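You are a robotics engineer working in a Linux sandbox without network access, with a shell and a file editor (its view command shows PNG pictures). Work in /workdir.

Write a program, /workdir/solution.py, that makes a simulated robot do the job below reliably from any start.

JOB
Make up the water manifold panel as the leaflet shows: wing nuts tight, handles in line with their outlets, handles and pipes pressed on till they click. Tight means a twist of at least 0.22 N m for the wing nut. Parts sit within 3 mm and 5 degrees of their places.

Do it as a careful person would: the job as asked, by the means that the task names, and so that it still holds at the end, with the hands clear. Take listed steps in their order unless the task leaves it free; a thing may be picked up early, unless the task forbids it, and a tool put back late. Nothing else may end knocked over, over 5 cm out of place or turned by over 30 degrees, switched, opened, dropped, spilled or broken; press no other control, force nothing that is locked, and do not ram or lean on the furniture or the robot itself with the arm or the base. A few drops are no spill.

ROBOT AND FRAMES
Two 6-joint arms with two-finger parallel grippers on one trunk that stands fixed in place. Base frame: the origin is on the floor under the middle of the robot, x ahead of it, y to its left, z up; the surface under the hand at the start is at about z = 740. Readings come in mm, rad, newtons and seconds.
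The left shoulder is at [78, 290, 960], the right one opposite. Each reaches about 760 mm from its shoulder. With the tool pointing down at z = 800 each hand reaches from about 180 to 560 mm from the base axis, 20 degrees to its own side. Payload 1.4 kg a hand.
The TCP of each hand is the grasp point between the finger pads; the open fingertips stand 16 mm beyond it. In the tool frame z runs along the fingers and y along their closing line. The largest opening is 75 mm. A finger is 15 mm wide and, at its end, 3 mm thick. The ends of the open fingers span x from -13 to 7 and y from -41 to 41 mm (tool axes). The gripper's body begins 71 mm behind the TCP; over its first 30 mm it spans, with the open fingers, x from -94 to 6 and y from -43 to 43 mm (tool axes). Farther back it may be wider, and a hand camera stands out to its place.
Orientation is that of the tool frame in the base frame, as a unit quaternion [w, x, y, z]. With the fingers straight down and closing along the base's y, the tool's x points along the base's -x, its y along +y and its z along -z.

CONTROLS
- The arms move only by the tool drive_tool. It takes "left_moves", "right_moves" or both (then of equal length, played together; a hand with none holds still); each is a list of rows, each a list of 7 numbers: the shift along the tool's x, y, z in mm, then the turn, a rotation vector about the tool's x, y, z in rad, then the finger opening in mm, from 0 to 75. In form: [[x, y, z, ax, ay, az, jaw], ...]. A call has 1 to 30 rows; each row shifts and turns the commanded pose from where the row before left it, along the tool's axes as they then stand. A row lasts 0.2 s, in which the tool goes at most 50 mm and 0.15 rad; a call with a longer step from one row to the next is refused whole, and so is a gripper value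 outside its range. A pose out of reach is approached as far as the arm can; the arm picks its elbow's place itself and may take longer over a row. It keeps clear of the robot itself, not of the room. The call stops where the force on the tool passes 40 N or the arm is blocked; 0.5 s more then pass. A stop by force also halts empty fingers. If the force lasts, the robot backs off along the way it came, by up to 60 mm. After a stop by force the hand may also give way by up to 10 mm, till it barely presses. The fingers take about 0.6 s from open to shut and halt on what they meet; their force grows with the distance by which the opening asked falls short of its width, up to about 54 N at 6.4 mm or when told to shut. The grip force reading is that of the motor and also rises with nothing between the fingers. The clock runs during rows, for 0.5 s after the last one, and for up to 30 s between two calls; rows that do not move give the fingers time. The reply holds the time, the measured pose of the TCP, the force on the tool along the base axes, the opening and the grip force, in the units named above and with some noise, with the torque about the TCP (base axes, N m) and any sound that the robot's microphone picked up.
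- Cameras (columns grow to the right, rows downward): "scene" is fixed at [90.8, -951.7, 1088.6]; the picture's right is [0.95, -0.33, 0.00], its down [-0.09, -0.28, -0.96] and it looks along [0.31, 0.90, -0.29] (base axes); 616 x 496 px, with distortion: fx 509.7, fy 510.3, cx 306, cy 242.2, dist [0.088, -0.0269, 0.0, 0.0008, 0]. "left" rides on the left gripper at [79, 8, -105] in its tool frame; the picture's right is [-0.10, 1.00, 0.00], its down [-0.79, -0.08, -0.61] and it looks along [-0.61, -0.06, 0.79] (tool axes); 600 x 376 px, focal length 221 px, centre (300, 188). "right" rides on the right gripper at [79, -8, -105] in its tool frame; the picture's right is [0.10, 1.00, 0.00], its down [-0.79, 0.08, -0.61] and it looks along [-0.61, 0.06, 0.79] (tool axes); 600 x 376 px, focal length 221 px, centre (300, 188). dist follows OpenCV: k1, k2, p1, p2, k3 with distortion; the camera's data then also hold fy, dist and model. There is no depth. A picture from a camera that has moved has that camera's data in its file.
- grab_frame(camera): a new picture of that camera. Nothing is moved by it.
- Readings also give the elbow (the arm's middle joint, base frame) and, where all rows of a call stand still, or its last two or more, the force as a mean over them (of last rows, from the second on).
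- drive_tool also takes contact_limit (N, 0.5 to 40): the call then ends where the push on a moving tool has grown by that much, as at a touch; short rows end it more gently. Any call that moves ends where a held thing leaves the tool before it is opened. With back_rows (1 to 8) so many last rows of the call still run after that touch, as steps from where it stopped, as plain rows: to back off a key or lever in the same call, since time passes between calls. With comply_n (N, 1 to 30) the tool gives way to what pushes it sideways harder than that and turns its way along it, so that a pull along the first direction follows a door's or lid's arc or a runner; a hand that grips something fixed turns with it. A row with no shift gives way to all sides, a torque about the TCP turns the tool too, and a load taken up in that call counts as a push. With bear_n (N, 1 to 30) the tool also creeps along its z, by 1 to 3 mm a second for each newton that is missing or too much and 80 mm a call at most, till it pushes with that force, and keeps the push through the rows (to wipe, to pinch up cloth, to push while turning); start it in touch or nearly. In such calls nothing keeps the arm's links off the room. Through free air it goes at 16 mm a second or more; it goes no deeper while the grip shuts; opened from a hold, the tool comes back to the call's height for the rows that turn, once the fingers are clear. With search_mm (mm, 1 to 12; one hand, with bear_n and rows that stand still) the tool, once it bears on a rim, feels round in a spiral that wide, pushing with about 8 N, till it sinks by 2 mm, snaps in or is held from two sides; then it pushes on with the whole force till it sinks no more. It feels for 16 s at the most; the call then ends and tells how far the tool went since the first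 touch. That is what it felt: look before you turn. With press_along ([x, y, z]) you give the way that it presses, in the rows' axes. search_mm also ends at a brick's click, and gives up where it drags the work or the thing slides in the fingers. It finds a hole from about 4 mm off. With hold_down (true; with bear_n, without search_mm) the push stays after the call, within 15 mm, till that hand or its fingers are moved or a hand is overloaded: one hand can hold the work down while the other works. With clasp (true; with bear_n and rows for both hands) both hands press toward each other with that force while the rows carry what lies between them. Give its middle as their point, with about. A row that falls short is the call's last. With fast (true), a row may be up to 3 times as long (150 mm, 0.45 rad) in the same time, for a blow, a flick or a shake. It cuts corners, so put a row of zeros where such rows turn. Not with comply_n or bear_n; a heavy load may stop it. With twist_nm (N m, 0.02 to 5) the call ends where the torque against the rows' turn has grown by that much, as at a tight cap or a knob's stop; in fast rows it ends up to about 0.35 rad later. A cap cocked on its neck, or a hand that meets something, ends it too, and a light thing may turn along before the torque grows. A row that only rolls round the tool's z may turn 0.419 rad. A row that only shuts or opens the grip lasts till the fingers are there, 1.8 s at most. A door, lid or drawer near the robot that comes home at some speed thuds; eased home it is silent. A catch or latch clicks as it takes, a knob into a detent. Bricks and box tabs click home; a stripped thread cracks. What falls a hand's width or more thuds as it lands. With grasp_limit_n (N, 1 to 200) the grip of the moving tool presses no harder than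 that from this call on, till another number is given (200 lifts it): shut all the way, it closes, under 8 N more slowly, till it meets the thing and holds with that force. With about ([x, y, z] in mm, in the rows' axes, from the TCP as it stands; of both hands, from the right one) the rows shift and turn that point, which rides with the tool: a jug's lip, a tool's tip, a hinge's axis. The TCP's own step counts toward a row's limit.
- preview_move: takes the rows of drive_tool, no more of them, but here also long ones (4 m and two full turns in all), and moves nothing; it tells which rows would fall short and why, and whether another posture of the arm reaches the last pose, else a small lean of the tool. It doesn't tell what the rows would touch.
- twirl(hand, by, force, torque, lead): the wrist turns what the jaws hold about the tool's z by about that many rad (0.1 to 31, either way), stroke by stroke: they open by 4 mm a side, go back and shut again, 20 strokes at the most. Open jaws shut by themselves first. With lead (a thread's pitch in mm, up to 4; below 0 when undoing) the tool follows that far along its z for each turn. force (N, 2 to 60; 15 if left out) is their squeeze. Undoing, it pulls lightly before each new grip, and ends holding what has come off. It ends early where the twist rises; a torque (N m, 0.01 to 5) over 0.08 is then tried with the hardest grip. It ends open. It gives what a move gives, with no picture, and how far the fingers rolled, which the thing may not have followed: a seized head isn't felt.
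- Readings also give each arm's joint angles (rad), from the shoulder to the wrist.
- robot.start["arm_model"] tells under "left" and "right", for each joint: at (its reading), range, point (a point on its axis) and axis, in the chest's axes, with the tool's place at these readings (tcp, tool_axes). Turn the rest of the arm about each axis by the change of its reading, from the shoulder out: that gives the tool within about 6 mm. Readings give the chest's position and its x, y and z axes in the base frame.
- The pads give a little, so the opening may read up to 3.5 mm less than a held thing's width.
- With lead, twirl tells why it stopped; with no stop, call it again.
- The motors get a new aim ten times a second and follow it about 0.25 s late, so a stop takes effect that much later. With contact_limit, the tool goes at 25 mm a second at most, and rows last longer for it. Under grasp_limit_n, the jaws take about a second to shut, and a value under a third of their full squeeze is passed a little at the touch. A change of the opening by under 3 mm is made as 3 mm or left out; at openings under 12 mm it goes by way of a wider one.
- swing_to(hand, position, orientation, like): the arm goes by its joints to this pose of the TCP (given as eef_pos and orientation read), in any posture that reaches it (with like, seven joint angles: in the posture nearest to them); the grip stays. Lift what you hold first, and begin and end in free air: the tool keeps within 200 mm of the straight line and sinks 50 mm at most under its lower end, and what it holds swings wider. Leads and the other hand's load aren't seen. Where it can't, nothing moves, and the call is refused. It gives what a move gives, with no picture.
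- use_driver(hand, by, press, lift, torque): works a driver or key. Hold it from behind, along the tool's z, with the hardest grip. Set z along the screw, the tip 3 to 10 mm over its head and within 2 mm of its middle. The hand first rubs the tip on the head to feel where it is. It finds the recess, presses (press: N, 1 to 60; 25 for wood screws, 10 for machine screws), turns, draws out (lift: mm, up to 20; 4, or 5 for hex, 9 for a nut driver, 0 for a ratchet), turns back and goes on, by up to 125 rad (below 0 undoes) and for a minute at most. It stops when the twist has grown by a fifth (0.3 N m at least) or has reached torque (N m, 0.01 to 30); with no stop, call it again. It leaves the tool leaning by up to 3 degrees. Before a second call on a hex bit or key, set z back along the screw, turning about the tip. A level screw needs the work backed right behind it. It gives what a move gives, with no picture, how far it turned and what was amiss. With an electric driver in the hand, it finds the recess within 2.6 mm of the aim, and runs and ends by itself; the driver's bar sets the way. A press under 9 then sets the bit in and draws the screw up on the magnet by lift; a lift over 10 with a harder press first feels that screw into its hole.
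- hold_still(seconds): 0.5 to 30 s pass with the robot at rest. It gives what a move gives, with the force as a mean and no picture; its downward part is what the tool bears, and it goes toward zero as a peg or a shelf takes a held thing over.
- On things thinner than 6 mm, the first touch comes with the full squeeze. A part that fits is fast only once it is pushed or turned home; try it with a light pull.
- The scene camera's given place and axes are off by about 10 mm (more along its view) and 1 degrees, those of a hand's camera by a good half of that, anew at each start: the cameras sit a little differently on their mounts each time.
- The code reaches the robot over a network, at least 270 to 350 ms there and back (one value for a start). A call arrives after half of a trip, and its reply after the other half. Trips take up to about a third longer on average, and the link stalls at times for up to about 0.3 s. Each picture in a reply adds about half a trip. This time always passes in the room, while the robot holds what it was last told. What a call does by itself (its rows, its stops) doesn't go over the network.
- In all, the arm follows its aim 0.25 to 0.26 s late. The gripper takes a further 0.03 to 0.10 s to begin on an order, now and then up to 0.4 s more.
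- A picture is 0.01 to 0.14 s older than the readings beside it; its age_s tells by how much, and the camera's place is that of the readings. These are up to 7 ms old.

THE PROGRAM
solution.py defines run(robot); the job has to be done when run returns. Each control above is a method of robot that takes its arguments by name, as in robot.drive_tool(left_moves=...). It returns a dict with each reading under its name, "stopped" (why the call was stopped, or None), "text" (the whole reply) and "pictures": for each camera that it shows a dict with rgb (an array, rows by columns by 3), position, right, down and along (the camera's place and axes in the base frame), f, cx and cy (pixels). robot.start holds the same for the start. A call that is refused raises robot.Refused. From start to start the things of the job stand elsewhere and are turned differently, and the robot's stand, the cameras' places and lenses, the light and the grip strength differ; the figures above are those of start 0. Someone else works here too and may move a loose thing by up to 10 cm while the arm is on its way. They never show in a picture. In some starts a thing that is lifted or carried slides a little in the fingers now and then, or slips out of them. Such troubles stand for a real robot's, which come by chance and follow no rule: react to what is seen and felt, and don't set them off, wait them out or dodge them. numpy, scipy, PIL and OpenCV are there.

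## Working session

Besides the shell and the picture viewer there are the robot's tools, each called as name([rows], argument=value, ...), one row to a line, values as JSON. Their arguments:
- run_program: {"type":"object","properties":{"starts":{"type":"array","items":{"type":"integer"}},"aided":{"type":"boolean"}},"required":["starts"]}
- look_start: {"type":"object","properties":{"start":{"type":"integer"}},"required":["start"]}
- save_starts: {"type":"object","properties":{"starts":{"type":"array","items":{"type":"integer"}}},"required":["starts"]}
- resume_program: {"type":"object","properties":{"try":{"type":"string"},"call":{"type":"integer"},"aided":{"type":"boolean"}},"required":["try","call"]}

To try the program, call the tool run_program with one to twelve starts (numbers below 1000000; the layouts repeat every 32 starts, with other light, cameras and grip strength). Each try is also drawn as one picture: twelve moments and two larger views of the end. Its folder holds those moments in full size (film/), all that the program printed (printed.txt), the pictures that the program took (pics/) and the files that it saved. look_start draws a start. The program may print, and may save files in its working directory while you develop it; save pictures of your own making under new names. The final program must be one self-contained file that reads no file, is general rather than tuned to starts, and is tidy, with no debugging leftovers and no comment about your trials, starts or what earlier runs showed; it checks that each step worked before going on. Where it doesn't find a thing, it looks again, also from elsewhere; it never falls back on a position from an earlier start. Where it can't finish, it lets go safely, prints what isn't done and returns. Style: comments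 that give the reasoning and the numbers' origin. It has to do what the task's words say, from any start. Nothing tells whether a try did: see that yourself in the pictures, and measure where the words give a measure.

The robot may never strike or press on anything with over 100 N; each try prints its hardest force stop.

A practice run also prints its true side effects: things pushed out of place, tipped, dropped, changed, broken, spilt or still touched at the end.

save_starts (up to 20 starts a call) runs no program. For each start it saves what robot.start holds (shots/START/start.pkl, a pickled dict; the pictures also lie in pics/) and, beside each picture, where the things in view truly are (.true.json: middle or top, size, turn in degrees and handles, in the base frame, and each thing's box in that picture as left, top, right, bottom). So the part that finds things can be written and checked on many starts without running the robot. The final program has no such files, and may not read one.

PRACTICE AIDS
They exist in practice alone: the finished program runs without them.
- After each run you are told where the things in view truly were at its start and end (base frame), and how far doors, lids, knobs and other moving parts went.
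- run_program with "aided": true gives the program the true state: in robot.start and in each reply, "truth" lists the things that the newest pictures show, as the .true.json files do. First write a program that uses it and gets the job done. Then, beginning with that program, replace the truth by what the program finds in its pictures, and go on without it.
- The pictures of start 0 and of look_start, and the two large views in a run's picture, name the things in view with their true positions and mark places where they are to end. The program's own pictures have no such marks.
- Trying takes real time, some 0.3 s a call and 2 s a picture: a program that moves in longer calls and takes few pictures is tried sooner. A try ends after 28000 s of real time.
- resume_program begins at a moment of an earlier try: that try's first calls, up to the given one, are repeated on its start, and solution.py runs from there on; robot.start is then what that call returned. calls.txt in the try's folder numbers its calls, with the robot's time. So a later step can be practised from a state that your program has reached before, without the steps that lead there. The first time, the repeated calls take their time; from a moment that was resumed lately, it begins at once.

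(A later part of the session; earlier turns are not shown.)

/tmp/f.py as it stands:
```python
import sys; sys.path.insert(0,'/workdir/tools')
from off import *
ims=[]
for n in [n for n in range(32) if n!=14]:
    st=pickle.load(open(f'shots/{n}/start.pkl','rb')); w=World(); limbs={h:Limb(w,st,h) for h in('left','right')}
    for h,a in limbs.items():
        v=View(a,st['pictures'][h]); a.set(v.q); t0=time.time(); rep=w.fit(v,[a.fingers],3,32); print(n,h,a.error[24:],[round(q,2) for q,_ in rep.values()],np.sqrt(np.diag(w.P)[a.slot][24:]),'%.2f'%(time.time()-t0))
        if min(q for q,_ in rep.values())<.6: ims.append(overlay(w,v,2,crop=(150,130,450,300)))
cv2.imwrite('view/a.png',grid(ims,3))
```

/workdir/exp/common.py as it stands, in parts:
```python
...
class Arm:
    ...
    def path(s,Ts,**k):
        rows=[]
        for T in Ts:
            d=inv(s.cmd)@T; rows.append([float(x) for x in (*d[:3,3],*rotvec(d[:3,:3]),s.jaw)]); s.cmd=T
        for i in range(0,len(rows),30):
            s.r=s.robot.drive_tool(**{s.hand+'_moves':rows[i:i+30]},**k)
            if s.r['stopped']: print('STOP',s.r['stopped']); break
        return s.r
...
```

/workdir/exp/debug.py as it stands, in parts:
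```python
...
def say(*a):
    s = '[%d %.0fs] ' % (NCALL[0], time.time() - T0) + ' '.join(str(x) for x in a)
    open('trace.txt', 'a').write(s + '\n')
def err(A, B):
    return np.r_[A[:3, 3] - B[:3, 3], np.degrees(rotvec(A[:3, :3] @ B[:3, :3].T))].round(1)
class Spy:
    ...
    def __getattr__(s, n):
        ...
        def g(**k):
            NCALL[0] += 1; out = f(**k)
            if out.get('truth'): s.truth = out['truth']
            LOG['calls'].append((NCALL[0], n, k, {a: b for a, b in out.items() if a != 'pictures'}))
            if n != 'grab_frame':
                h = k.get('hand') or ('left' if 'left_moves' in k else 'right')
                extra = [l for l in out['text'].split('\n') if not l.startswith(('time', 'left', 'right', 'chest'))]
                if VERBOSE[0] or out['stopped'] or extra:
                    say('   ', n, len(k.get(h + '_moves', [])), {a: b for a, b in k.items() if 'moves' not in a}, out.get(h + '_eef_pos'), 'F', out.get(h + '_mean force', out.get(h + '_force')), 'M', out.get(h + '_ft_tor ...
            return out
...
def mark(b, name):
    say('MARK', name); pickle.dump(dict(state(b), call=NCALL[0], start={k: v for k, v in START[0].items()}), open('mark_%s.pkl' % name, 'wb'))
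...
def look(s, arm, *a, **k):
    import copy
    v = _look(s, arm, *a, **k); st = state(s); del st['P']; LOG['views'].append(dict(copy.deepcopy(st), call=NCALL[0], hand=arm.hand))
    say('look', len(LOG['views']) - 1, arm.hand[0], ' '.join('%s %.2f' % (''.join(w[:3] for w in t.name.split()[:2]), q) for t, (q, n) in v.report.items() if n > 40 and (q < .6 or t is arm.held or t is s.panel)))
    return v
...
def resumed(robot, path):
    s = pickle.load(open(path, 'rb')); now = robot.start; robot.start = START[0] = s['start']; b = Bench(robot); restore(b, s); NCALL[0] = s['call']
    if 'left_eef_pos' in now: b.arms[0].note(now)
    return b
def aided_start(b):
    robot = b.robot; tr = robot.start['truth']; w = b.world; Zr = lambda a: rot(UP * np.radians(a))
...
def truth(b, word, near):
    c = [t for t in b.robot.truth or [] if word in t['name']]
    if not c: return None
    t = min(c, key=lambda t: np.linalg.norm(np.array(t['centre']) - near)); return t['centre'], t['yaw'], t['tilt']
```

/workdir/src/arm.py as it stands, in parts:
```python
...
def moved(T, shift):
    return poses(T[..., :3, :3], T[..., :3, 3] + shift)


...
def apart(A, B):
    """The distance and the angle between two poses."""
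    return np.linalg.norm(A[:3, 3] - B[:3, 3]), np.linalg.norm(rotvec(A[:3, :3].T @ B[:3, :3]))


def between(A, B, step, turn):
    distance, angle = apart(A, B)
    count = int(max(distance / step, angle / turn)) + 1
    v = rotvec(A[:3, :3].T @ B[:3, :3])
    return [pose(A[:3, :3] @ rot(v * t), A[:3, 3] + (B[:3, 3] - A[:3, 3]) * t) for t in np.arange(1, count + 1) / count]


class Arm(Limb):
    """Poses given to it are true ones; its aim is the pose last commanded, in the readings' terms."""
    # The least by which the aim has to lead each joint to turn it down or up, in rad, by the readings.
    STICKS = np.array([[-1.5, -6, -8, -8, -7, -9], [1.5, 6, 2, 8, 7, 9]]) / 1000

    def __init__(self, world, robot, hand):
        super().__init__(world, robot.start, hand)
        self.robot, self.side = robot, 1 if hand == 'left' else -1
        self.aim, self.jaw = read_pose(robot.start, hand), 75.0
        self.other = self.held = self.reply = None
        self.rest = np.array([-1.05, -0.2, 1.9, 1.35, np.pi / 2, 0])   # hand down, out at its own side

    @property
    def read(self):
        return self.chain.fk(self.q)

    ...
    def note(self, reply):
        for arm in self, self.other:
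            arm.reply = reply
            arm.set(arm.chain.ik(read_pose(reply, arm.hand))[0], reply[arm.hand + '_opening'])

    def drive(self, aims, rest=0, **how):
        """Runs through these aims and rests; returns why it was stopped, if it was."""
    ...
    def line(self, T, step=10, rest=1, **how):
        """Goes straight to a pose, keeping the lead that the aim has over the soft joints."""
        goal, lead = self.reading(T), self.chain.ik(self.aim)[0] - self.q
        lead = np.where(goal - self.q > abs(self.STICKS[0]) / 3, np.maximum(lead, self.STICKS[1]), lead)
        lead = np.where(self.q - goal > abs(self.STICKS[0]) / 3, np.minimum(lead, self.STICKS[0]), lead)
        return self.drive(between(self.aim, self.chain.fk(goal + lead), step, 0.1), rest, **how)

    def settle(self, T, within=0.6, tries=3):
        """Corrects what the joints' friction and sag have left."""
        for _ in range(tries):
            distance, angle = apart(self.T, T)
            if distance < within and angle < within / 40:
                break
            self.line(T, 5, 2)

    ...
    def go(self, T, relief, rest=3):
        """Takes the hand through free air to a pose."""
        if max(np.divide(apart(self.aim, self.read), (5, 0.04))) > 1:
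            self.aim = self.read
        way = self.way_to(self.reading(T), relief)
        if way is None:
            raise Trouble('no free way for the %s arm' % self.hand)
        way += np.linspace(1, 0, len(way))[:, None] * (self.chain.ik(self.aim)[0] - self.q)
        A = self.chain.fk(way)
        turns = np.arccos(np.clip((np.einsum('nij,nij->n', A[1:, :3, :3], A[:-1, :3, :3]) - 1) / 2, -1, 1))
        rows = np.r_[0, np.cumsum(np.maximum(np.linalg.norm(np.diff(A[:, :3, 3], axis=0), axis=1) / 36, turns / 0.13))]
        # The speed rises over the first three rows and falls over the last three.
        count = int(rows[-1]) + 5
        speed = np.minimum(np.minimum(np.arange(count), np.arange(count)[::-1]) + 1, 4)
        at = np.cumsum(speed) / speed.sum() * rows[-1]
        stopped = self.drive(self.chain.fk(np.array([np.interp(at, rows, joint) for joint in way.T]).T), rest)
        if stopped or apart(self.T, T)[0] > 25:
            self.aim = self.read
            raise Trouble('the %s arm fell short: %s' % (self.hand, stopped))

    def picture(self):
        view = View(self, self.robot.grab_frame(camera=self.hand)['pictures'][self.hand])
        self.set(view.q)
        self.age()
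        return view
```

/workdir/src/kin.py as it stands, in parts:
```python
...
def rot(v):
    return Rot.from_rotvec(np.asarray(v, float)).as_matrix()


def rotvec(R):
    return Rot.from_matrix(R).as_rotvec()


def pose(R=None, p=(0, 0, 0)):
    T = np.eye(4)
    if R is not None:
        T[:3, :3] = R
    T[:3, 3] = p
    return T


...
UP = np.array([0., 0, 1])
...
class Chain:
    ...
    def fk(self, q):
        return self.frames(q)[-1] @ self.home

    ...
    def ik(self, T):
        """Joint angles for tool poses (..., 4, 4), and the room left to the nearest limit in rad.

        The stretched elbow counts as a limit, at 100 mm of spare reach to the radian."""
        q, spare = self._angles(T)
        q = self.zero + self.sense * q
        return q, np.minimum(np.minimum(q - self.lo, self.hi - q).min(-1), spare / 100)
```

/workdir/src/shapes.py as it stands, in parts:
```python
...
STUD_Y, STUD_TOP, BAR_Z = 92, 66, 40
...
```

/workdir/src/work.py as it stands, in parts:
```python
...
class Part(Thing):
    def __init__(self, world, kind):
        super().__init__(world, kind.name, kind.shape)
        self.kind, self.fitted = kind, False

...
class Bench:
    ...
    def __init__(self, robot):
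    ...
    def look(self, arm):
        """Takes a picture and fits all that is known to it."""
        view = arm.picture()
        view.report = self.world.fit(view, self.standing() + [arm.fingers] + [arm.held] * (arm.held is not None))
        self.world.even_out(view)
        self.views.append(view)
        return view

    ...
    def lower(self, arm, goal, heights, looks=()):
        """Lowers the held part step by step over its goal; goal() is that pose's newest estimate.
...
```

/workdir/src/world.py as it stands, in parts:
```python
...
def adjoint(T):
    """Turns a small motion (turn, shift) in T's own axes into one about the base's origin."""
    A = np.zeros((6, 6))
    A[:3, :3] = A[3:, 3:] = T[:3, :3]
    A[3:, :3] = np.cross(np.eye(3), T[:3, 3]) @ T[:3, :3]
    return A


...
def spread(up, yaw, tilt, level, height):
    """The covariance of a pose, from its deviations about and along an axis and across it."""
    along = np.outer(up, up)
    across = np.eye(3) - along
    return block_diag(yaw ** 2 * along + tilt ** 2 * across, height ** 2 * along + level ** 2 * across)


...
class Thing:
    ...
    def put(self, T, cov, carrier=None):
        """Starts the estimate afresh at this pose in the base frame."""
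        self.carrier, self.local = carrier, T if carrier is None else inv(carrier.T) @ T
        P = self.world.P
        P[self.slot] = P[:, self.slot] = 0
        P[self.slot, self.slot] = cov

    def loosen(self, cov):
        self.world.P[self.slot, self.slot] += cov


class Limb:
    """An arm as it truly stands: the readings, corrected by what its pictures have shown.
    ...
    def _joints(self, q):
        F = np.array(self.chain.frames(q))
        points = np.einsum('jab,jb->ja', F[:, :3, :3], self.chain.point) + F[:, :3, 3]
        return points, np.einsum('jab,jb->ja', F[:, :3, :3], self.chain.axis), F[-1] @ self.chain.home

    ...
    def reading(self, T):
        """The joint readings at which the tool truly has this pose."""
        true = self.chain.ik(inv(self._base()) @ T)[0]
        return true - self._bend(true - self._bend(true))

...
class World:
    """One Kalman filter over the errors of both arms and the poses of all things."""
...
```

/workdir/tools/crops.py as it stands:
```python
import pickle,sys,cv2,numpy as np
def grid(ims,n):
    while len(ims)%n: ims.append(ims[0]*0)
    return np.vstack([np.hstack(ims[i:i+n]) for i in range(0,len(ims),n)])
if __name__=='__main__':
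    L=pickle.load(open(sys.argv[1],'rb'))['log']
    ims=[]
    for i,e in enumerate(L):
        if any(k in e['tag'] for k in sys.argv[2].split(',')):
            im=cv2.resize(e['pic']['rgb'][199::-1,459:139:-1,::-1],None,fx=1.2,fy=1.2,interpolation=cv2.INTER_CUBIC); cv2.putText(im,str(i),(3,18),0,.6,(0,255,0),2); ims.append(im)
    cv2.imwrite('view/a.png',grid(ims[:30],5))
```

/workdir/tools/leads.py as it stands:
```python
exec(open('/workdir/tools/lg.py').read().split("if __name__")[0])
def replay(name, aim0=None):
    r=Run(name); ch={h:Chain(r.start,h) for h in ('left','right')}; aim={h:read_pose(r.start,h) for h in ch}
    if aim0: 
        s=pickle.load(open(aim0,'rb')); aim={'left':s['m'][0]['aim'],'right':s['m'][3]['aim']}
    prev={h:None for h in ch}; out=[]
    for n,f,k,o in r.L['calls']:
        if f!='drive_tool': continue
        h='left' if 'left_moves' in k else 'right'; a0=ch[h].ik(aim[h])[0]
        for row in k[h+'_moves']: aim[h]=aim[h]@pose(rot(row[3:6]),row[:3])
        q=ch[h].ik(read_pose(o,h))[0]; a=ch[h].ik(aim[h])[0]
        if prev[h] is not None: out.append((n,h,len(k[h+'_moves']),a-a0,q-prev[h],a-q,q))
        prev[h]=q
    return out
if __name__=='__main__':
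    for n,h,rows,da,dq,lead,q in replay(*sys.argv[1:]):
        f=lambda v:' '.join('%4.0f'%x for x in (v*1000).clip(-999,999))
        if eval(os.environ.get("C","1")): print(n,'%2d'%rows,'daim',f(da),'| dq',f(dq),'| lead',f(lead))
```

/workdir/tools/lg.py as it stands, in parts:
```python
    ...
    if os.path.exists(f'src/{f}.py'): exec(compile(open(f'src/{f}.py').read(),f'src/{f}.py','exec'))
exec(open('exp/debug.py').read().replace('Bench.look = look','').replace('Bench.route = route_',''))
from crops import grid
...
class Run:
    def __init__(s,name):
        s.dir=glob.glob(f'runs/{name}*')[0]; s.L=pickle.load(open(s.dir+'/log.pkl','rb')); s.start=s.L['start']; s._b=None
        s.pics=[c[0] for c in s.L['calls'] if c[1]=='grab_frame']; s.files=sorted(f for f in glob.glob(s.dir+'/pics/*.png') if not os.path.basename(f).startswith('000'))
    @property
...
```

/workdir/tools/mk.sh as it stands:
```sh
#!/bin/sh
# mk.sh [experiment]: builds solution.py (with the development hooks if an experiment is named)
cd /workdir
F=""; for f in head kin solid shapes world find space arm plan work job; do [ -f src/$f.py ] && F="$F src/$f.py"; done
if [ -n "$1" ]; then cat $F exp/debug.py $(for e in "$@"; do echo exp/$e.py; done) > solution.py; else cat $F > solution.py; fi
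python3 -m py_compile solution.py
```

```bash
cd /workdir && python3 - <<'EOF'
s=open('src/arm.py').read()
s=s.replace('''    # The least by which the aim has to lead each joint to turn it down or up, in rad, by the readings.
    STICKS = np.array([[-1.5, -6, -8, -8, -7, -9], [1.5, 6, 2, 8, 7, 9]]) / 1000
''','''    # By how much the aim may lead each joint down or up before it turns, at least and at most (rad, by the readings).
    STICKS = np.array([[-1.5, -5, -8, -7, -7, -9], [1.5, 5, 1, 7, 7, 9]]) / 1000
    SLIPS = np.array([[-3.5, -9, -14, -12, -12, -14], [3.5, 9, 6, 12, 12, 14]]) / 1000
''')
s=s.replace('''        if max(np.divide(apart(self.aim, self.read), (5, 0.04))) > 1:
            self.aim = self.read
''','')
s=s.replace('''        if stopped or apart(self.T, T)[0] > 25:
            self.aim = self.read
''','''        self.aim = self.chain.fk(self.q + np.clip(self.chain.ik(self.aim)[0] - self.q, *self.SLIPS))
        if stopped or apart(self.T, T)[0] > 25:
''')
a=s.index('def between('); b=s.index('class Arm')
s=s[:a]+'''def between(A, B, step, turn):
    """Poses from A to B; the last steps shrink, since a joint that stops from speed overshoots by chance."""
    distance, angle = apart(A, B)
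    rows, steps = max(distance / step, angle / turn), [min(1 / step, 1)]
    while sum(steps) < rows:
        steps.append(min(steps[-1] * 1.7, 1))
    v = rotvec(A[:3, :3].T @ B[:3, :3])
    return [pose(A[:3, :3] @ rot(v * t), A[:3, 3] + (B[:3, 3] - A[:3, 3]) * t) for t in np.cumsum(steps[::-1]) / sum(steps)]


'''+s[b:]
open('src/arm.py','w').write(s)
s=open('tools/lg.py').read()
s=s.replace("s.files=sorted(f for f in glob.glob(s.dir+'/pics/*.png') if not os.path.basename(f).startswith('000'))","s.files=sorted((f for f in glob.glob(s.dir+'/pics/*.png') if not os.path.basename(f).startswith('000')),key=lambda f:int(os.path.basename(f).split('_')[0]))[-len(s.pics):]")
open('tools/lg.py','w').write(s)
s=open('exp/debug.py').read()
s=s.replace("    if 'left_eef_pos' in now: b.arms[0].note(now)\n","    if 'left_eef_pos' in now: b.arms[0].note(now)\n    for a in b.arms: a.aim = a.read\n")
open('exp/debug.py','w').write(s)
EOF
cat > exp/e5.py <<'EOF'
def experiment(robot):
    b = resumed(robot, '/workdir/runs/012_start0/mark_nut.pkl'); arm = b.arms[1]; nut = arm.held; VERBOSE[0] = 1
    L = inv(b.panel.T) @ nut.T; seat = pose(rot(UP * np.arctan2(L[1, 0], L[0, 0])), [0, -STUD_Y, STUD_TOP]); goal = lambda: b.panel.T @ seat
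    def see(tag):
        b.look(arm); say(tag, err(nut.T, goal()), truth(b, 'nut', nut.middle), arm.q[5].round(2))
    for h in (12, 8, 6, 4, 2, 0.5):
        b.lower(arm, goal, [h], [4]); say('at', h, err(nut.T, goal()))
    see('touch')
    arm.drive([], 8, bear_n=3); see('bear3')
    arm.drive([], 8, bear_n=6); see('bear6')
    arm.drive([arm.aim @ pose(rot(Z * a)) for a in np.linspace(0, 3.0, 11)[1:]], 1, bear_n=3); see('turned')
    arm.note(robot.twirl(hand='right', by=6.3, force=15, lead=1.0)); arm.aim = arm.read; arm.jaw = arm.opening
    T = nut.T; nut.put(T, spread(Z, .5, .02, 1, 2), b.panel); arm.held = None; see('twirled')
    mark(b, 'tw')
EOF
tools/mk.sh e5;  python3 tools/lg.py 012 '[5,24]' 'z=3,crop=(200,60,400,230),n=2'
```

```text
(no output)
```

View /workdir/view/a.png

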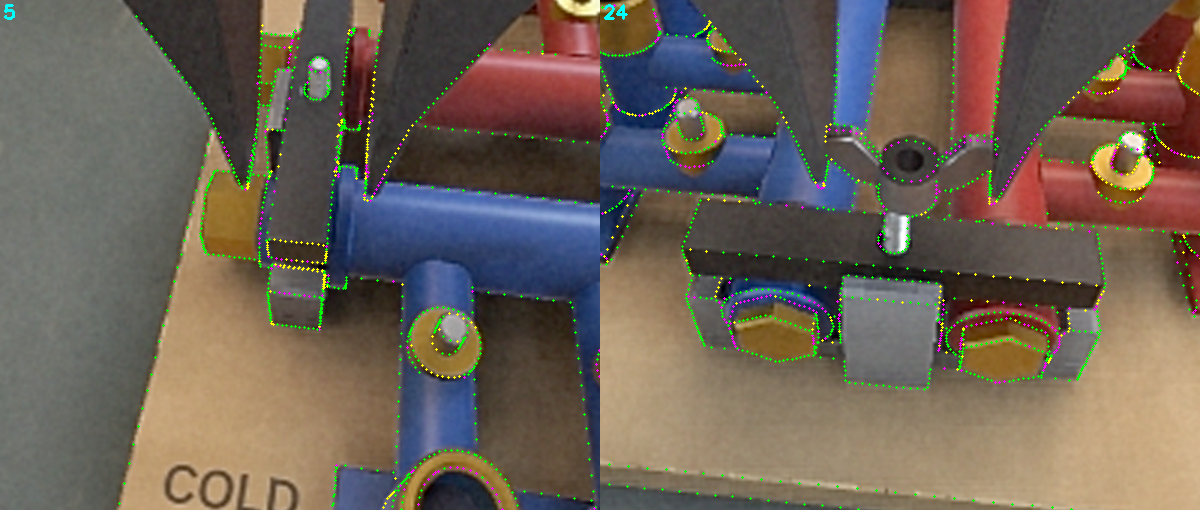

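resume_program(try="012_start0", call=156, aided=true)

```text
start 0: the program ran to its end; ended at 430 s after 16 calls; force stops 0; side effects: none; picture: runs/013_start0/film.png
truly, at the start (base frame, mm): manifold panel middle [440.0, -133.0, 796.0], turned -90.0 degrees; hot manifold middle [482.0, -356.0, 779.0], turned -180.0 degrees; clamp bar middle [379.0, -464.0, 760.0], turned 0.0 degrees; cold manifold middle [480.0, 89.0, 779.0], turned 0.0 degrees; clamp bar middle [377.0, 196.0, 760.0], turned 0.0 degrees; wing nut middle [326.0, -352.0, 761.0], turned 35.0 degrees; red valve handle middle [288.0, -493.0, 763.0], turned -154.0 degrees; red pipe stub middle [566.0, -478.0, 799.0], turned -90.0 degrees; red valve handle middle [236.0, -397.0, 749.0], turned 44.0 degrees; red pipe stub middle [506.0, -478.0, 799.0], turned -90.0 degrees; red valve handle middle [331.0, -436.0, 763.0], turned 102.0 degrees; red pipe stub middle [446.0, -478.0, 799.0], turned -90.0 degrees; wing nut middle [328.0, 210.0, 761.0], turned 30.0 degrees; blue valve handle middle [265.0, -8.0, 748.0], turned 0.0 degrees; blue pipe stub middle [564.0, 212.0, 799.0], turned -90.0 degrees; blue valve handle middle [264.0, 206.0, 748.0], turned 44.0 degrees
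truly, at the end (base frame, mm): manifold panel middle [440.0, -133.0, 796.0], turned -90.0 degrees; hot manifold middle [505.0, -126.0, 803.0], turned -90.0 degrees; clamp bar middle [439.0, -41.0, 820.0], turned 91.0 degrees; cold manifold middle [374.0, -127.0, 803.0], turned 90.0 degrees; clamp bar middle [440.0, -226.0, 818.0], turned -90.0 degrees; wing nut middle [434.0, -324.0, 761.0], turned -99.0 degrees; red valve handle middle [288.0, -493.0, 763.0], turned -154.0 degrees; red pipe stub middle [566.0, -478.0, 799.0], turned -90.0 degrees; red valve handle middle [236.0, -397.0, 749.0], turned 44.0 degrees; red pipe stub middle [506.0, -478.0, 799.0], turned -90.0 degrees; red valve handle middle [331.0, -436.0, 763.0], turned 102.0 degrees; red pipe stub middle [446.0, -478.0, 799.0], turned -90.0 degrees; wing nut middle [328.0, 210.0, 761.0], turned 30.0 degrees; blue valve handle middle [265.0, -8.0, 748.0], turned 0.0 degrees; blue pipe stub middle [564.0, 212.0, 799.0], turned -90.0 degrees; blue valve handle middle [264.0, 206.0, 748.0], turned 1.0 degrees
calls 172 secs 222
```

```bash
cd /workdir && cut -c1-260 runs/013_start0/trace.txt;  python3 tools/lg.py 013 '[0,1,2,3,4,5]' 'z=4,crop=(250,85,350,175),n=3,dots=False'
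```

```text
[157 153s]     drive_tool 7 {} [443.7, -225.1, 871.4] F [1.76, 0.52, -3.07] M [-0.06, -0.04, -0.04] o 36.4  
[157 153s] at 12 [ 3.3  1.4 11.6  0.1 -0.5  0.2]
[158 155s]     drive_tool 5 {} [442.9, -225.9, 868.6] F [6.34, 2.05, -0.82] M [-0.1, 0.02, -0.04] o 36.4  
[158 155s] at 8 [ 2.5  0.7  8.8  0.4 -0.7  0.1]
[159 156s]     drive_tool 6 {} [440.1, -224.8, 864.3] F [-1.24, -1.16, 0.77] M [0.04, 0.0, 0.04] o 36.4  
[159 156s] at 6 [-0.5  1.7  4.5  0.1  0.1  0.2]
[160 158s]     drive_tool 5 {} [443.9, -225.0, 864.0] F [-6.34, -1.41, -0.52] M [0.09, 0.07, 0.06] o 36.4  
[161 159s] look 0 r pan 0.90 winnut 0.73
[161 159s] at 4 [ 4.3  1.8  4.3  0.3 -0.6  0.1]
[162 163s]     drive_tool 5 {} [441.8, -226.6, 861.5] F [1.68, 0.32, 1.65] M [0.09, 0.03, 0.08] o 36.4  
[162 163s] at 2 [ 1.4  0.2  1.7  0.1 -0.4 -0. ]
[163 167s]     drive_tool 5 {} [441.3, -225.3, 860.6] F [-5.09, -1.19, 4.13] M [0.1, 0.0, 0.03] o 36.4  
[163 167s] at 0.5 [ 0.8  1.5  0.8 -0.  -0.1  0.3]
[164 169s] look 1 r pan 0.89 winnut 0.75
[164 169s] touch [ 2.2  1.4  1.3  0.1 -0.2  0. ] ([442.0, -223.0, 849.0], 180.0, 7) -1.3
[165 178s]     drive_tool 8 {'bear_n': 3} [441.2, -225.2, 860.5] F [-3.07, -0.92, 5.43] M [0.08, -0.04, 0.08] o 36.4  
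[166 181s] look 2 r pan 0.91 winnut 0.73
[166 181s] bear3 [ 2.2  1.2  1.3 -0.1 -0.3 -0.1] ([442.0, -224.0, 849.0], 180.0, 7) -1.3
[167 190s]     drive_tool 8 {'bear_n': 6} [441.3, -226.1, 860.2] F [0.13, 0.23, 8.07] M [0.05, 0.02, 0.08] o 36.4  
[168 193s] look 3 r pan 0.89 winnut 0.75
[168 193s] bear6 [ 2.2  0.6  1.1 -0.3 -0.4 -0.2] ([442.0, -224.0, 849.0], 180.0, 7) -1.3
[169 202s]     drive_tool 11 {'bear_n': 3} [439.7, -230.3, 862.7] F [4.1, -4.0, 5.8] M [-0.04, -0.07, 0.04] o 36.4  
[170 204s] look 4 r pan 0.91 winnut 0.54
[170 204s] turned [  -2.3   -1.9    1.    -0.7   20.3 -170.4] ([438.0, -231.0, 848.0], 8.0, 7) 1.46
[171 220s]     twirl 0 {'hand': 'right', 'by': 6.3, 'force': 15, 'lead': 1.0} [439.5, -230.7, 860.2] F [-0.11, -0.26, 1.25] M [0.02, 0.04, -0.06] o 0.0 the grip shut on nothing ['fingers rolled: 0.0', 'strokes: 0', 'stopped: the grip shut on nothing']
[172 222s] look 5 r pan 0.91 winnut 0.40
[172 222s] twirled [ -1.6  -3.   -1.3   0.7 -18.8 160.7] ([434.0, -324.0, 761.0], -99.0, 90) 1.9
[172 222s] MARK tw
```

View /workdir/view/a.png

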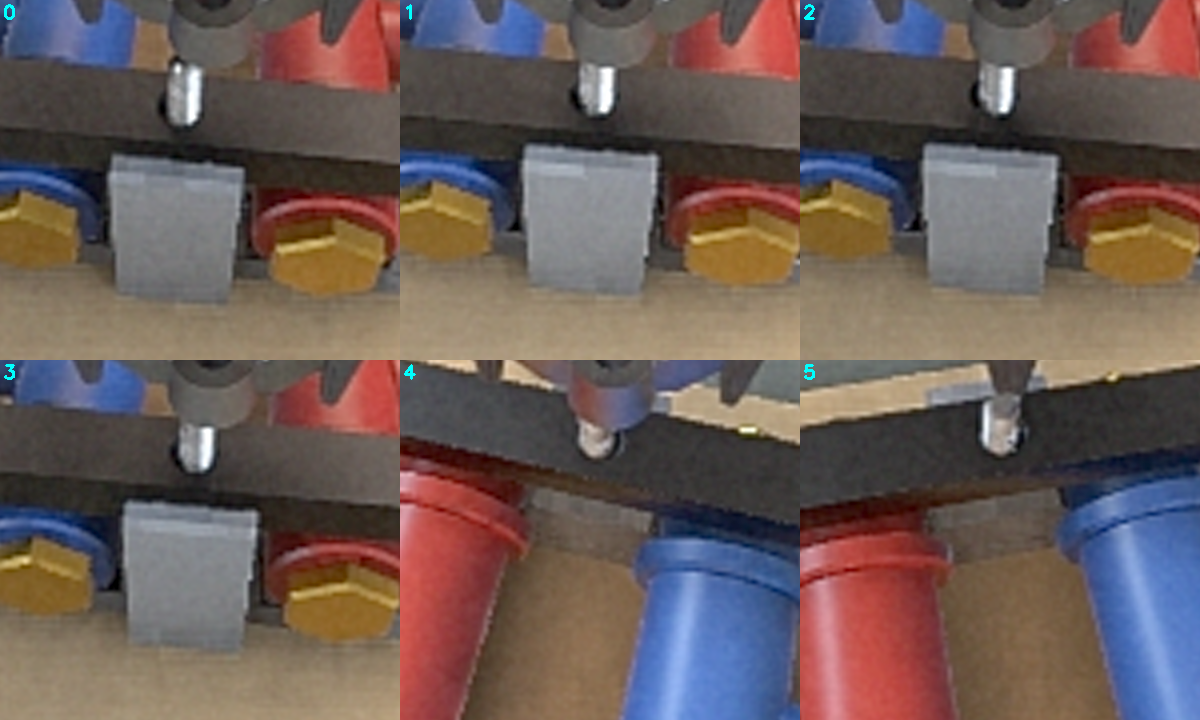

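```bash
cd /workdir && cat > /tmp/t.py <<'EOF'
exec(open('/workdir/tools/leads.py').read().split("\nif __name__=='__main__':\n    for n,h")[0])
r=Run('012')
for n,f,k,o in r.L['calls']:
    if f=='grab_frame': print(n,[(t['name'][:5],t['centre'],t['yaw'],t['tilt']) for t in o['truth'] if ('bar' in t['name'] and n<101 and t['centre'][1]<0) or ('nut' in t['name'] and n>130 and t['centre'][1]<100)])
for name in ('007','008','009'):
    r=Run(name); w=World(); A={h:Limb(w,r.start,h) for h in ('left','right')}; O={n:o for n,f,k,o in r.L['calls']}; D=[]
    for n,h,rows,da,dq,lead,q in replay(name):
        p,ax,T=A[h]._joints(q); F=np.array(O[n].get(h+'_mean force',O[n][h+'_force'])); M=np.array(O[n][h+'_ft_torque'])
        D.append(np.r_[lead*1000,np.einsum('ji,ji->j',ax,np.cross(T[:3,3]-p,F)/1000+M)])
    D=np.array(D); print(name,len(D))
    for j in range(6):
        c=np.polyfit(D[:,6+j],D[:,j],1); print('  J',j+1,'lead = %.1f tau + %.1f'%tuple(c),'sd lead %.1f res %.1f'%(D[:,j].std(),(D[:,j]-np.polyval(c,D[:,6+j])).std()))
EOF
OMP_NUM_THREADS=1 python3 /tmp/t.py | grep -v '\[\]'; cat exp/e2.py
```

```text
82 [('clamp', [379.0, -464.0, 760.0], 0.0, 0)]
84 [('clamp', [379.0, -464.0, 760.0], 0.0, 0)]
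90 [('clamp', [379.0, -464.0, 789.0], 0.0, 0)]
92 [('clamp', [437.0, -41.0, 867.0], 90.0, 3)]
94 [('clamp', [437.0, -43.0, 848.0], 90.0, 3)]
100 [('clamp', [439.0, -41.0, 820.0], 91.0, 7)]
133 [('wing ', [328.0, -352.0, 792.0], 37.0, 90)]
135 [('wing ', [329.0, 58.0, 795.0], 152.0, 17)]
140 [('wing ', [328.0, 55.0, 764.0], 154.0, 0)]
142 [('wing ', [328.0, 55.0, 764.0], 154.0, 0)]
144 [('wing ', [328.0, 55.0, 764.0], 154.0, 0)]
150 [('wing ', [329.0, 57.0, 797.0], 154.0, 2)]
152 [('wing ', [436.0, -225.0, 867.0], 179.0, 7)]
154 [('wing ', [439.0, -225.0, 855.0], 179.0, 7)]
156 [('wing ', [442.0, -224.0, 851.0], 179.0, 7)]
007 70
  J 1 lead = 0.1 tau + -0.2 sd lead 1.7 res 1.7
  J 2 lead = -3.2 tau + 1.9 sd lead 7.5 res 6.2
  J 3 lead = 0.4 tau + -2.4 sd lead 8.5 res 8.5
  J 4 lead = -1.8 tau + 0.1 sd lead 10.4 res 10.2
  J 5 lead = -29.8 tau + -1.3 sd lead 6.7 res 5.9
  J 6 lead = -12.9 tau + -0.8 sd lead 8.1 res 7.8
008 103
  J 1 lead = -2.3 tau + -0.3 sd lead 1.4 res 1.3
  J 2 lead = 0.6 tau + 0.1 sd lead 4.2 res 4.2
  J 3 lead = 0.8 tau + -2.5 sd lead 6.7 res 6.5
  J 4 lead = -0.4 tau + -0.2 sd lead 8.0 res 7.9
  J 5 lead = -6.4 tau + 0.8 sd lead 4.0 res 4.0
  J 6 lead = -25.7 tau + -0.4 sd lead 7.0 res 6.1
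009 50
  J 1 lead = -0.3 tau + -0.1 sd lead 1.2 res 1.2
  J 2 lead = -2.8 tau + 1.4 sd lead 5.0 res 4.4
  J 3 lead = -0.7 tau + -2.6 sd lead 5.4 res 5.3
  J 4 lead = 3.7 tau + -1.6 sd lead 7.9 res 7.4
  J 5 lead = 18.4 tau + 3.3 sd lead 4.7 res 4.2
  J 6 lead = -21.9 tau + -2.8 sd lead 6.6 res 6.1
def experiment(robot):
    w = World(); l, a = Arm(w, robot, 'left'), Arm(w, robot, 'right'); l.other, a.other = a, l; rng = np.random.default_rng(0)
    rel = Relief([], pose(None, [500, -100, MAT_Z])); a.error[:] = 0; a.set(a.q)
    T = pose(tool(.3, .17, .8), [480, -200, 930])
    a.go(T, rel); J = lambda: np.array(a.reply['right_joint angles'])[Chain.REAL]
    def rep(tag): say(tag, 'err', (a.read[:3, 3] - a.aim[:3, 3]).round(1), 'lead', ((a.chain.ik(a.aim)[0] - J()) * 1e3).round().astype(int))
    for d, n, rows in ((-2, 8, 2), (2, 7, 2), (-6, 5, 2), (6, 4, 6), (-6, 4, 6)):
        for i in range(n):
            a.drive([moved(a.aim, UP * d * (k + 1) / rows) for k in range(rows)], 0); rep('z%d/%d' % (d, rows))
    for d, n in ((3, 10), (-3, 12)):
        for i in range(n):
            a.drive([a.chain.fk(a.chain.ik(a.aim)[0] + d * 1e-3)], 0); rep('q%d' % d)
```

```bash
cd /workdir && cut -d' ' -f3- runs/009_start0/trace.txt | paste - - | cut -c1-200; grep -n "def experiment" -A22 runs/008_start0/solution.py | cut -c1-220 | tail -20
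```

```text
z-2/2 err [-1.4  0.8  2.5] lead [  0   4   4 -10   3  -8]	z-2/2 err [-1.5  0.9  1.8] lead [-2  2  5 -9  3 -8]
z-2/2 err [-1.7  0.5  1.6] lead [  0   3   4 -10   3  -8]	z-2/2 err [-2.1  0.1  1. ] lead [ 0  3  0 -9  3 -8]
z-2/2 err [-1.5  0.7  2.2] lead [  0   3   4 -10   3  -8]	z-2/2 err [-1.   0.6  3.1] lead [  0   2  11 -14   3  -8]
z-2/2 err [-0.9  0.7  1.8] lead [ 0  3  5 -9  3 -8]	z-2/2 err [-1.3  0.7  1.4] lead [ 0  3  2 -6  3 -8]
z2/2 err [0.1 1.2 0.8] lead [ 0  1  0  2  3 -8]	z2/2 err [ 0.1  1.1 -0.7] lead [ 0  0 -5  7  3 -8]
z2/2 err [ 0.6  1.  -1.1] lead [ 0 -1 -3  8  3 -8]	z2/2 err [ 0.2  1.3 -1.4] lead [-2  1 -5  9  3 -8]
z2/2 err [-0.1  1.3 -1.7] lead [ 0  1 -7  9  3 -8]	z2/2 err [ 0.1  0.8 -1.5] lead [ 0  0 -5  8  3 -6]
z2/2 err [-0.3  0.5 -2.7] lead [  0   0 -10  11   3  -6]	z-6/2 err [-2.  -0.2 -0.1] lead [ 2  1  0 -7  3 -6]
z-6/2 err [-2.5 -0.1 -0. ] lead [ 0  3 -3 -7  3 -6]	z-6/2 err [-2.4  0.4  1. ] lead [ 0  3 -2 -9  3 -6]
z-6/2 err [-1.7 -0.1  2.3] lead [  2   5   2 -10   3  -6]	z-6/2 err [-2.7 -0.5  2.2] lead [ 2  8 -5 -8  3 -6]
z6/6 err [-0.5  0.9 -1. ] lead [  0   6 -12  12   3  -6]	z6/6 err [-0.6  1.3 -1.1] lead [-2  3 -8  8  3 -6]
z6/6 err [-0.8  0.2 -2. ] lead [  0   1 -10  10   3  -6]	z6/6 err [-0.7  0.6 -3. ] lead [  0   1 -12  11   3  -6]
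z-6/6 err [-2.3 -0.4 -0.7] lead [ 2  1 -5 -4  3 -6]	z-6/6 err [-2.8 -0.5 -1.1] lead [ 2  3 -9 -2  3 -6]
z-6/6 err [-1.9  0.6  0.9] lead [-2  5 -3 -3  3 -6]	z-6/6 err [-1.5  0.4  1.8] lead [ 0  4 -1 -6  3 -6]
q3 err [-1.5  0.9  1.3] lead [-1  7 -7  2  6 -3]	q3 err [-1.9  0.3  0.3] lead [  1  10 -13   5   7   0]
q3 err [1.3 1.4 1.2] lead [ 2  1  4 -1 10  3]	q3 err [-1.8  0.4 -0.7] lead [  3   6 -10   2  13   4]
q3 err [-0.5  0.5  0.3] lead [ 3  7 -9  6 13  7]	q3 err [0.3 0.7 1.2] lead [ 2 10 -9  9  9  9]
q3 err [1.  1.  1.3] lead [ 2  8 -7 11 10 10]	q3 err [1.1 1.9 1.4] lead [ 1  9 -8 12 13  9]
q3 err [1.  1.6 1.7] lead [ 1  8 -7 10  9 11]	q3 err [1.  0.8 0.7] lead [ 2  6 -5  8 10 12]
q-3 err [-2.4  0.  -1.7] lead [  1   3 -10   1   7   9]	q-3 err [-1.7 -0.4 -1.4] lead [ 1 -2 -4 -4  6  6]
q-3 err [-1.7 -0.2 -1.8] lead [ 0 -5  0 -7  3  3]	q-3 err [-2.  -0.5 -2.2] lead [ -1  -8   2 -10   0   2]
q-3 err [-2.9 -0.1 -1.9] lead [-3 -2 -6 -3 -3 -1]	q-3 err [-2.2 -1.7 -2.8] lead [ 1 -4 -6 -2 -4 -4]
q-3 err [-2.1 -1.2 -3. ] lead [ 0 -5 -3 -5 -4 -7]	q-3 err [-2.  -1.6 -3.2] lead [ 1 -8  1 -8 -5 -7]
q-3 err [-2.5 -1.7 -3. ] lead [  1  -9   3 -11  -5  -8]	q-3 err [-3.3 -0.8 -3.8] lead [ -2  -9   0 -11  -4 -11]
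q-3 err [-3.  -0.5 -3.1] lead [ -3  -8   1 -11  -7 -12]	q-3 err [-2.2 -1.  -2.1] lead [ -1  -8   5 -12  -8 -14]
1288:def experiment(robot):
1289-    w = World(); l, a = Arm(w, robot, 'left'), Arm(w, robot, 'right'); l.other, a.other = a, l; rng = np.random.default_rng(0)
1290-    rel = Relief([], pose(None, [500, -100, MAT_Z])); a.error[:] = 0; a.set(a.q)
1291-    for T in (pose(tool(.3, .17, .8), [480, -200, 900]), pose(tool(.2, .55, -.2), [600, -200, 920])):
1292-        a.go(T, rel); J = lambda: np.array(a.reply['right_joint angles'])[Chain.REAL]
1293-        def rep(tag, G): say(tag, 'err', (a.read[:3, 3] - G[:3, 3]).round(1), 'lead', ((a.chain.ik(a.aim)[0] - J()) * 1e3).round().astype(int))
1294-        rep('go', T)
1295-        for i in range(3): a.drive([], 2); rep('zero', T)
1296-        for mode in 'ABC':
1297-            for i in range(5):
1298-                G = moved(T, rng.uniform(-4, 4, 3)); q = a.chain.ik(G)[0]
1299-                for j in range(3):
1300-                    if mode == 'A': a.line(G, 5, 2)
1301-                    else:
1302-                        off = np.zeros(6) if j == 0 else off + .7 * (q - a.q); amp = np.array([3, 6, 7, 12, 12, 14]) * 1e-3
1303-                        a.drive(a.chain.fk(q + off + np.outer([1, 1, -.7, -.7, .45, .45, -.2, -.2, 0] if mode == 'C' else [0], amp)), 2)
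1304-                    rep(mode + str(j), G)
1305-            a.drive([], 2); rep('zero', G)
```

```bash
cd /workdir && python3 - <<'EOF'
s=open('src/arm.py').read()
a=s.index("    # By how much the aim may lead"); b=s.index("    def __init__(self, world, robot, hand)")
s=s[:a]+'''    # By how much the aim may lead each joint, down or up, before it turns (rad, by the readings).
    SLIPS = np.array([[-3.5, -9, -14, -12, -12, -14], [3.5, 9, 6, 12, 12, 14]]) / 1000

'''+s[b:]
a=s.index("        goal, lead = self.reading(T)"); b=s.index("    def settle(")
s=s[:a]+'''        lead = self.chain.ik(self.aim)[0] - self.q
        return self.drive(between(self.aim, self.chain.fk(self.reading(T) + lead), step, 0.1), rest, **how)

    def creep(self, T, way, short=0.0):
        """Comes up to a pose along a way and stops so far short of it.

        The joints trail steadily only while they keep turning one way, so the tool never backs up:
        each short step goes on and takes out a part of the error across the way."""
        for _ in range(12):
            off = T[:3, 3] - self.T[:3, 3]
            left = off @ way - short
            if left < 0.8:
                break
            ahead = left if left < 3.2 else max(2.2, left * 0.35)
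            turn = rotvec(T[:3, :3] @ self.T[:3, :3].T)
            step = ahead * way + 0.7 * (off - way * (off @ way))
            if self.line(pose(rot(turn * min(0.8, 0.25 + 15 * np.linalg.norm(turn))) @ self.T[:3, :3], self.T[:3, 3] + step), 2.5, 0):
                break

'''+s[b:]
s=s.replace("rows, steps = max(distance / step, angle / turn), [min(1 / step, 1)]","rows, steps = max(distance / step, angle / turn), [min(1.5 / step, 1)]")
open('src/arm.py','w').write(s)
s=open('src/work.py').read()
s=s.replace('''        view = arm.picture()
''','''        view = arm.picture()
        if arm.held is not None:   # it may have slid along the pads or turned between them
            A = adjoint(inv(arm.held.local) @ pose(None, [0, 0, 8]))
            arm.held.loosen(A @ np.diag(np.array([0.01, 0.06, 0.01, 1, 0.1, 1]) ** 2) @ A.T)
''')
open('src/work.py','w').write(s)
EOF
cat > exp/e5.py <<'EOF'
def experiment(robot):
    b = resumed(robot, '/workdir/runs/012_start0/mark_nut.pkl'); arm = b.arms[1]; nut = arm.held; VERBOSE[0] = 1
    L = inv(b.panel.T) @ nut.T; seat = pose(rot(UP * np.arctan2(L[1, 0], L[0, 0])), [0, -STUD_Y, STUD_TOP]); goal = lambda: b.panel.T @ seat
    def see(tag):
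        b.look(arm); say(tag, err(nut.T, goal()), truth(b, 'nut', nut.middle), arm.q[5].round(2))
    tgt = lambda: goal() @ inv(nut.local)
    see('first'); arm.line(moved(tgt(), 22 * UP)); see('up')
    arm.creep(tgt(), -UP, 9); see('9'); arm.creep(tgt(), -UP, 1.5); see('1.5')
    arm.drive([], 6, bear_n=4); see('bear4')
    arm.drive([], 6, bear_n=5, search_mm=3); see('search')
    arm.drive([arm.aim @ pose(rot(Z * a)) for a in np.linspace(0, 3.0, 11)[1:]], 1, bear_n=3); see('turned')
    mark(b, 'turned')
    arm.line(moved(arm.T, 4 * UP)); see('pulled')
EOF
tools/mk.sh e5
```

```text
(no output)
```

resume_program(try="012_start0", call=156, aided=true)

```text
start 0: the program ran to its end; ended at 431 s after 23 calls; force stops 0; side effects: manifold nut hot is still touched; picture: runs/014_start0/film.png
truly, at the start (base frame, mm): manifold panel middle [440.0, -133.0, 796.0], turned -90.0 degrees; hot manifold middle [482.0, -356.0, 779.0], turned -180.0 degrees; clamp bar middle [379.0, -464.0, 760.0], turned 0.0 degrees; cold manifold middle [480.0, 89.0, 779.0], turned 0.0 degrees; clamp bar middle [377.0, 196.0, 760.0], turned 0.0 degrees; wing nut middle [326.0, -352.0, 761.0], turned 35.0 degrees; red valve handle middle [288.0, -493.0, 763.0], turned -154.0 degrees; red pipe stub middle [566.0, -478.0, 799.0], turned -90.0 degrees; red valve handle middle [236.0, -397.0, 749.0], turned 44.0 degrees; red pipe stub middle [506.0, -478.0, 799.0], turned -90.0 degrees; red valve handle middle [331.0, -436.0, 763.0], turned 102.0 degrees; red pipe stub middle [446.0, -478.0, 799.0], turned -90.0 degrees; wing nut middle [328.0, 210.0, 761.0], turned 30.0 degrees; blue valve handle middle [265.0, -8.0, 748.0], turned 0.0 degrees; blue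 pipe stub middle [564.0, 212.0, 799.0], turned -90.0 degrees; blue valve handle middle [264.0, 206.0, 748.0], turned 44.0 degrees
truly, at the end (base frame, mm): manifold panel middle [440.0, -133.0, 796.0], turned -90.0 degrees; hot manifold middle [505.0, -126.0, 803.0], turned -90.0 degrees; clamp bar middle [439.0, -41.0, 820.0], turned 91.0 degrees; cold manifold middle [374.0, -127.0, 803.0], turned 90.0 degrees; clamp bar middle [440.0, -226.0, 818.0], turned -90.0 degrees; wing nut middle [441.0, -226.0, 844.0], turned 9.0 degrees; red valve handle middle [288.0, -493.0, 763.0], turned -154.0 degrees; red pipe stub middle [566.0, -478.0, 799.0], turned -90.0 degrees; red valve handle middle [236.0, -397.0, 749.0], turned 44.0 degrees; red pipe stub middle [506.0, -478.0, 799.0], turned -90.0 degrees; red valve handle middle [331.0, -436.0, 763.0], turned 102.0 degrees; red pipe stub middle [446.0, -478.0, 799.0], turned -90.0 degrees; wing nut middle [328.0, 210.0, 761.0], turned 30.0 degrees; blue valve handle middle [265.0, -8.0, 748.0], turned 0.0 degrees; blue pipe stub middle [564.0, 212.0, 799.0], turned -90.0 degrees; blue valve handle middle [264.0, 206.0, 748.0], turned 1.0 degrees
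calls 179 secs 107
```

```bash
cd /workdir && cut -c1-260 runs/014_start0/trace.txt;  python3 tools/lg.py 014 '[1,3,4,5,6,7]' 'z=4,crop=(250,100,350,200),n=3,dots=True'
```

```text
[157 13s] look 0 r pan 0.89 winnut 0.76
[157 13s] first [ 2.6  0.4  3.7 -0.1 -0.5 -0.1] ([443.0, -224.0, 851.0], 179.0, 7) -1.3
[158 16s]     drive_tool 6 {} [441.7, -225.3, 878.1] F [-0.3, -0.5, -3.6] M [-0.06, -0.07, -0.05] o 36.4  
[159 19s] look 1 r pan 0.91 winnut 0.74
[159 19s] up [ 2.   0.3 17.8 -0.   0.1  0. ] ([442.0, -224.0, 865.0], 180.0, 7) -1.3
[160 21s]     drive_tool 2 {} [438.0, -226.6, 876.2] F [6.9, 1.2, -0.6] M [-0.06, 0.04, -0.05] o 36.4  
[161 22s]     drive_tool 2 {} [440.0, -225.3, 875.8] F [-6.7, -2.3, -0.6] M [-0.06, 0.02, -0.06] o 36.4  
[162 23s]     drive_tool 2 {} [441.8, -225.2, 874.9] F [-0.8, 0.5, 2.1] M [-0.04, 0.08, -0.06] o 36.4  
[163 24s]     drive_tool 2 {} [439.1, -226.6, 870.5] F [3.6, 1.5, 1.0] M [-0.1, 0.08, -0.05] o 36.4  
[164 26s]     drive_tool 2 {} [440.0, -226.4, 870.2] F [-6.9, -1.9, 0.3] M [-0.08, 0.05, -0.06] o 36.4  
[165 27s]     drive_tool 1 {} [440.2, -224.8, 869.3] F [-6.4, -1.5, -0.3] M [-0.08, 0.03, -0.07] o 36.4  
[166 28s] look 2 r pan 0.88 winnut 0.75
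[166 28s] 9 [ 1.   0.2  9.5 -0.8 -0.1  0.2] ([441.0, -224.0, 857.0], 180.0, 7) -1.3
[167 30s]     drive_tool 2 {} [441.9, -224.7, 868.2] F [-0.4, 0.3, 2.8] M [-0.02, 0.02, -0.06] o 36.4  
[168 32s]     drive_tool 2 {} [440.4, -224.8, 864.8] F [-1.0, 1.4, 2.6] M [-0.08, 0.08, 0.0] o 36.4  
[169 33s]     drive_tool 2 {} [439.4, -224.8, 862.2] F [-0.4, 0.1, 2.4] M [-0.06, 0.04, -0.03] o 36.4  
[170 34s]     drive_tool 1 {} [440.6, -225.3, 861.4] F [-7.3, 0.3, -0.2] M [-0.04, -0.06, -0.04] o 36.4  
[171 37s] look 3 r pan 0.90 winnut 0.75
[171 37s] 1.5 [ 1.2  1.7  2.   0.8 -0.3  0.2] ([441.0, -222.0, 849.0], 180.0, 8) -1.3
[172 43s]     drive_tool 6 {'bear_n': 4} [440.4, -224.9, 860.5] F [-2.95, -0.29, 6.28] M [-0.01, -0.01, 0.0] o 36.4  
[173 45s] look 4 r pan 0.90 winnut 0.79
[173 45s] bear4 [ 1.2  2.   1.5  0.3 -0.4  0.1] ([441.0, -222.0, 849.0], 180.0, 8) -1.3
[174 84s]     drive_tool 6 {'bear_n': 5, 'search_mm': 3} [441.1, -224.0, 859.7] F [-1.32, -0.6, 7.08] M [-0.1, 0.01, 0.05] o 36.4  ['the right tool went since the first touch: [0.4, 0.3, -0.3]']
[175 87s] look 5 r pan 0.90 winnut 0.78
[175 87s] search [ 1.5  1.5  1.3 -2.4  0.2 -0.3] ([442.0, -223.0, 849.0], 179.0, 5) -1.29
[176 98s]     drive_tool 11 {'bear_n': 3} [442.1, -225.6, 858.3] F [5.6, -3.0, -0.5] M [0.0, -0.03, 0.05] o 36.4  
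[177 100s] look 6 r pan 0.91 colman 0.60 winnut 0.63
[177 100s] turned [  -0.2    3.    -3.5   -0.2   21.6 -169.6] ([441.0, -226.0, 843.0], 9.0, 8) 1.46
[177 100s] MARK turned
[178 105s]     drive_tool 3 {} [442.5, -225.6, 859.7] F [0.0, -3.3, -4.3] M [0.02, -0.08, 0.07] o 36.4  
[179 107s] look 7 r pan 0.94 winnut 0.58
[179 107s] pulled [  -0.2    3.2   -1.2   -0.1   20.9 -169.8] ([441.0, -226.0, 844.0], 9.0, 8) 1.46
```

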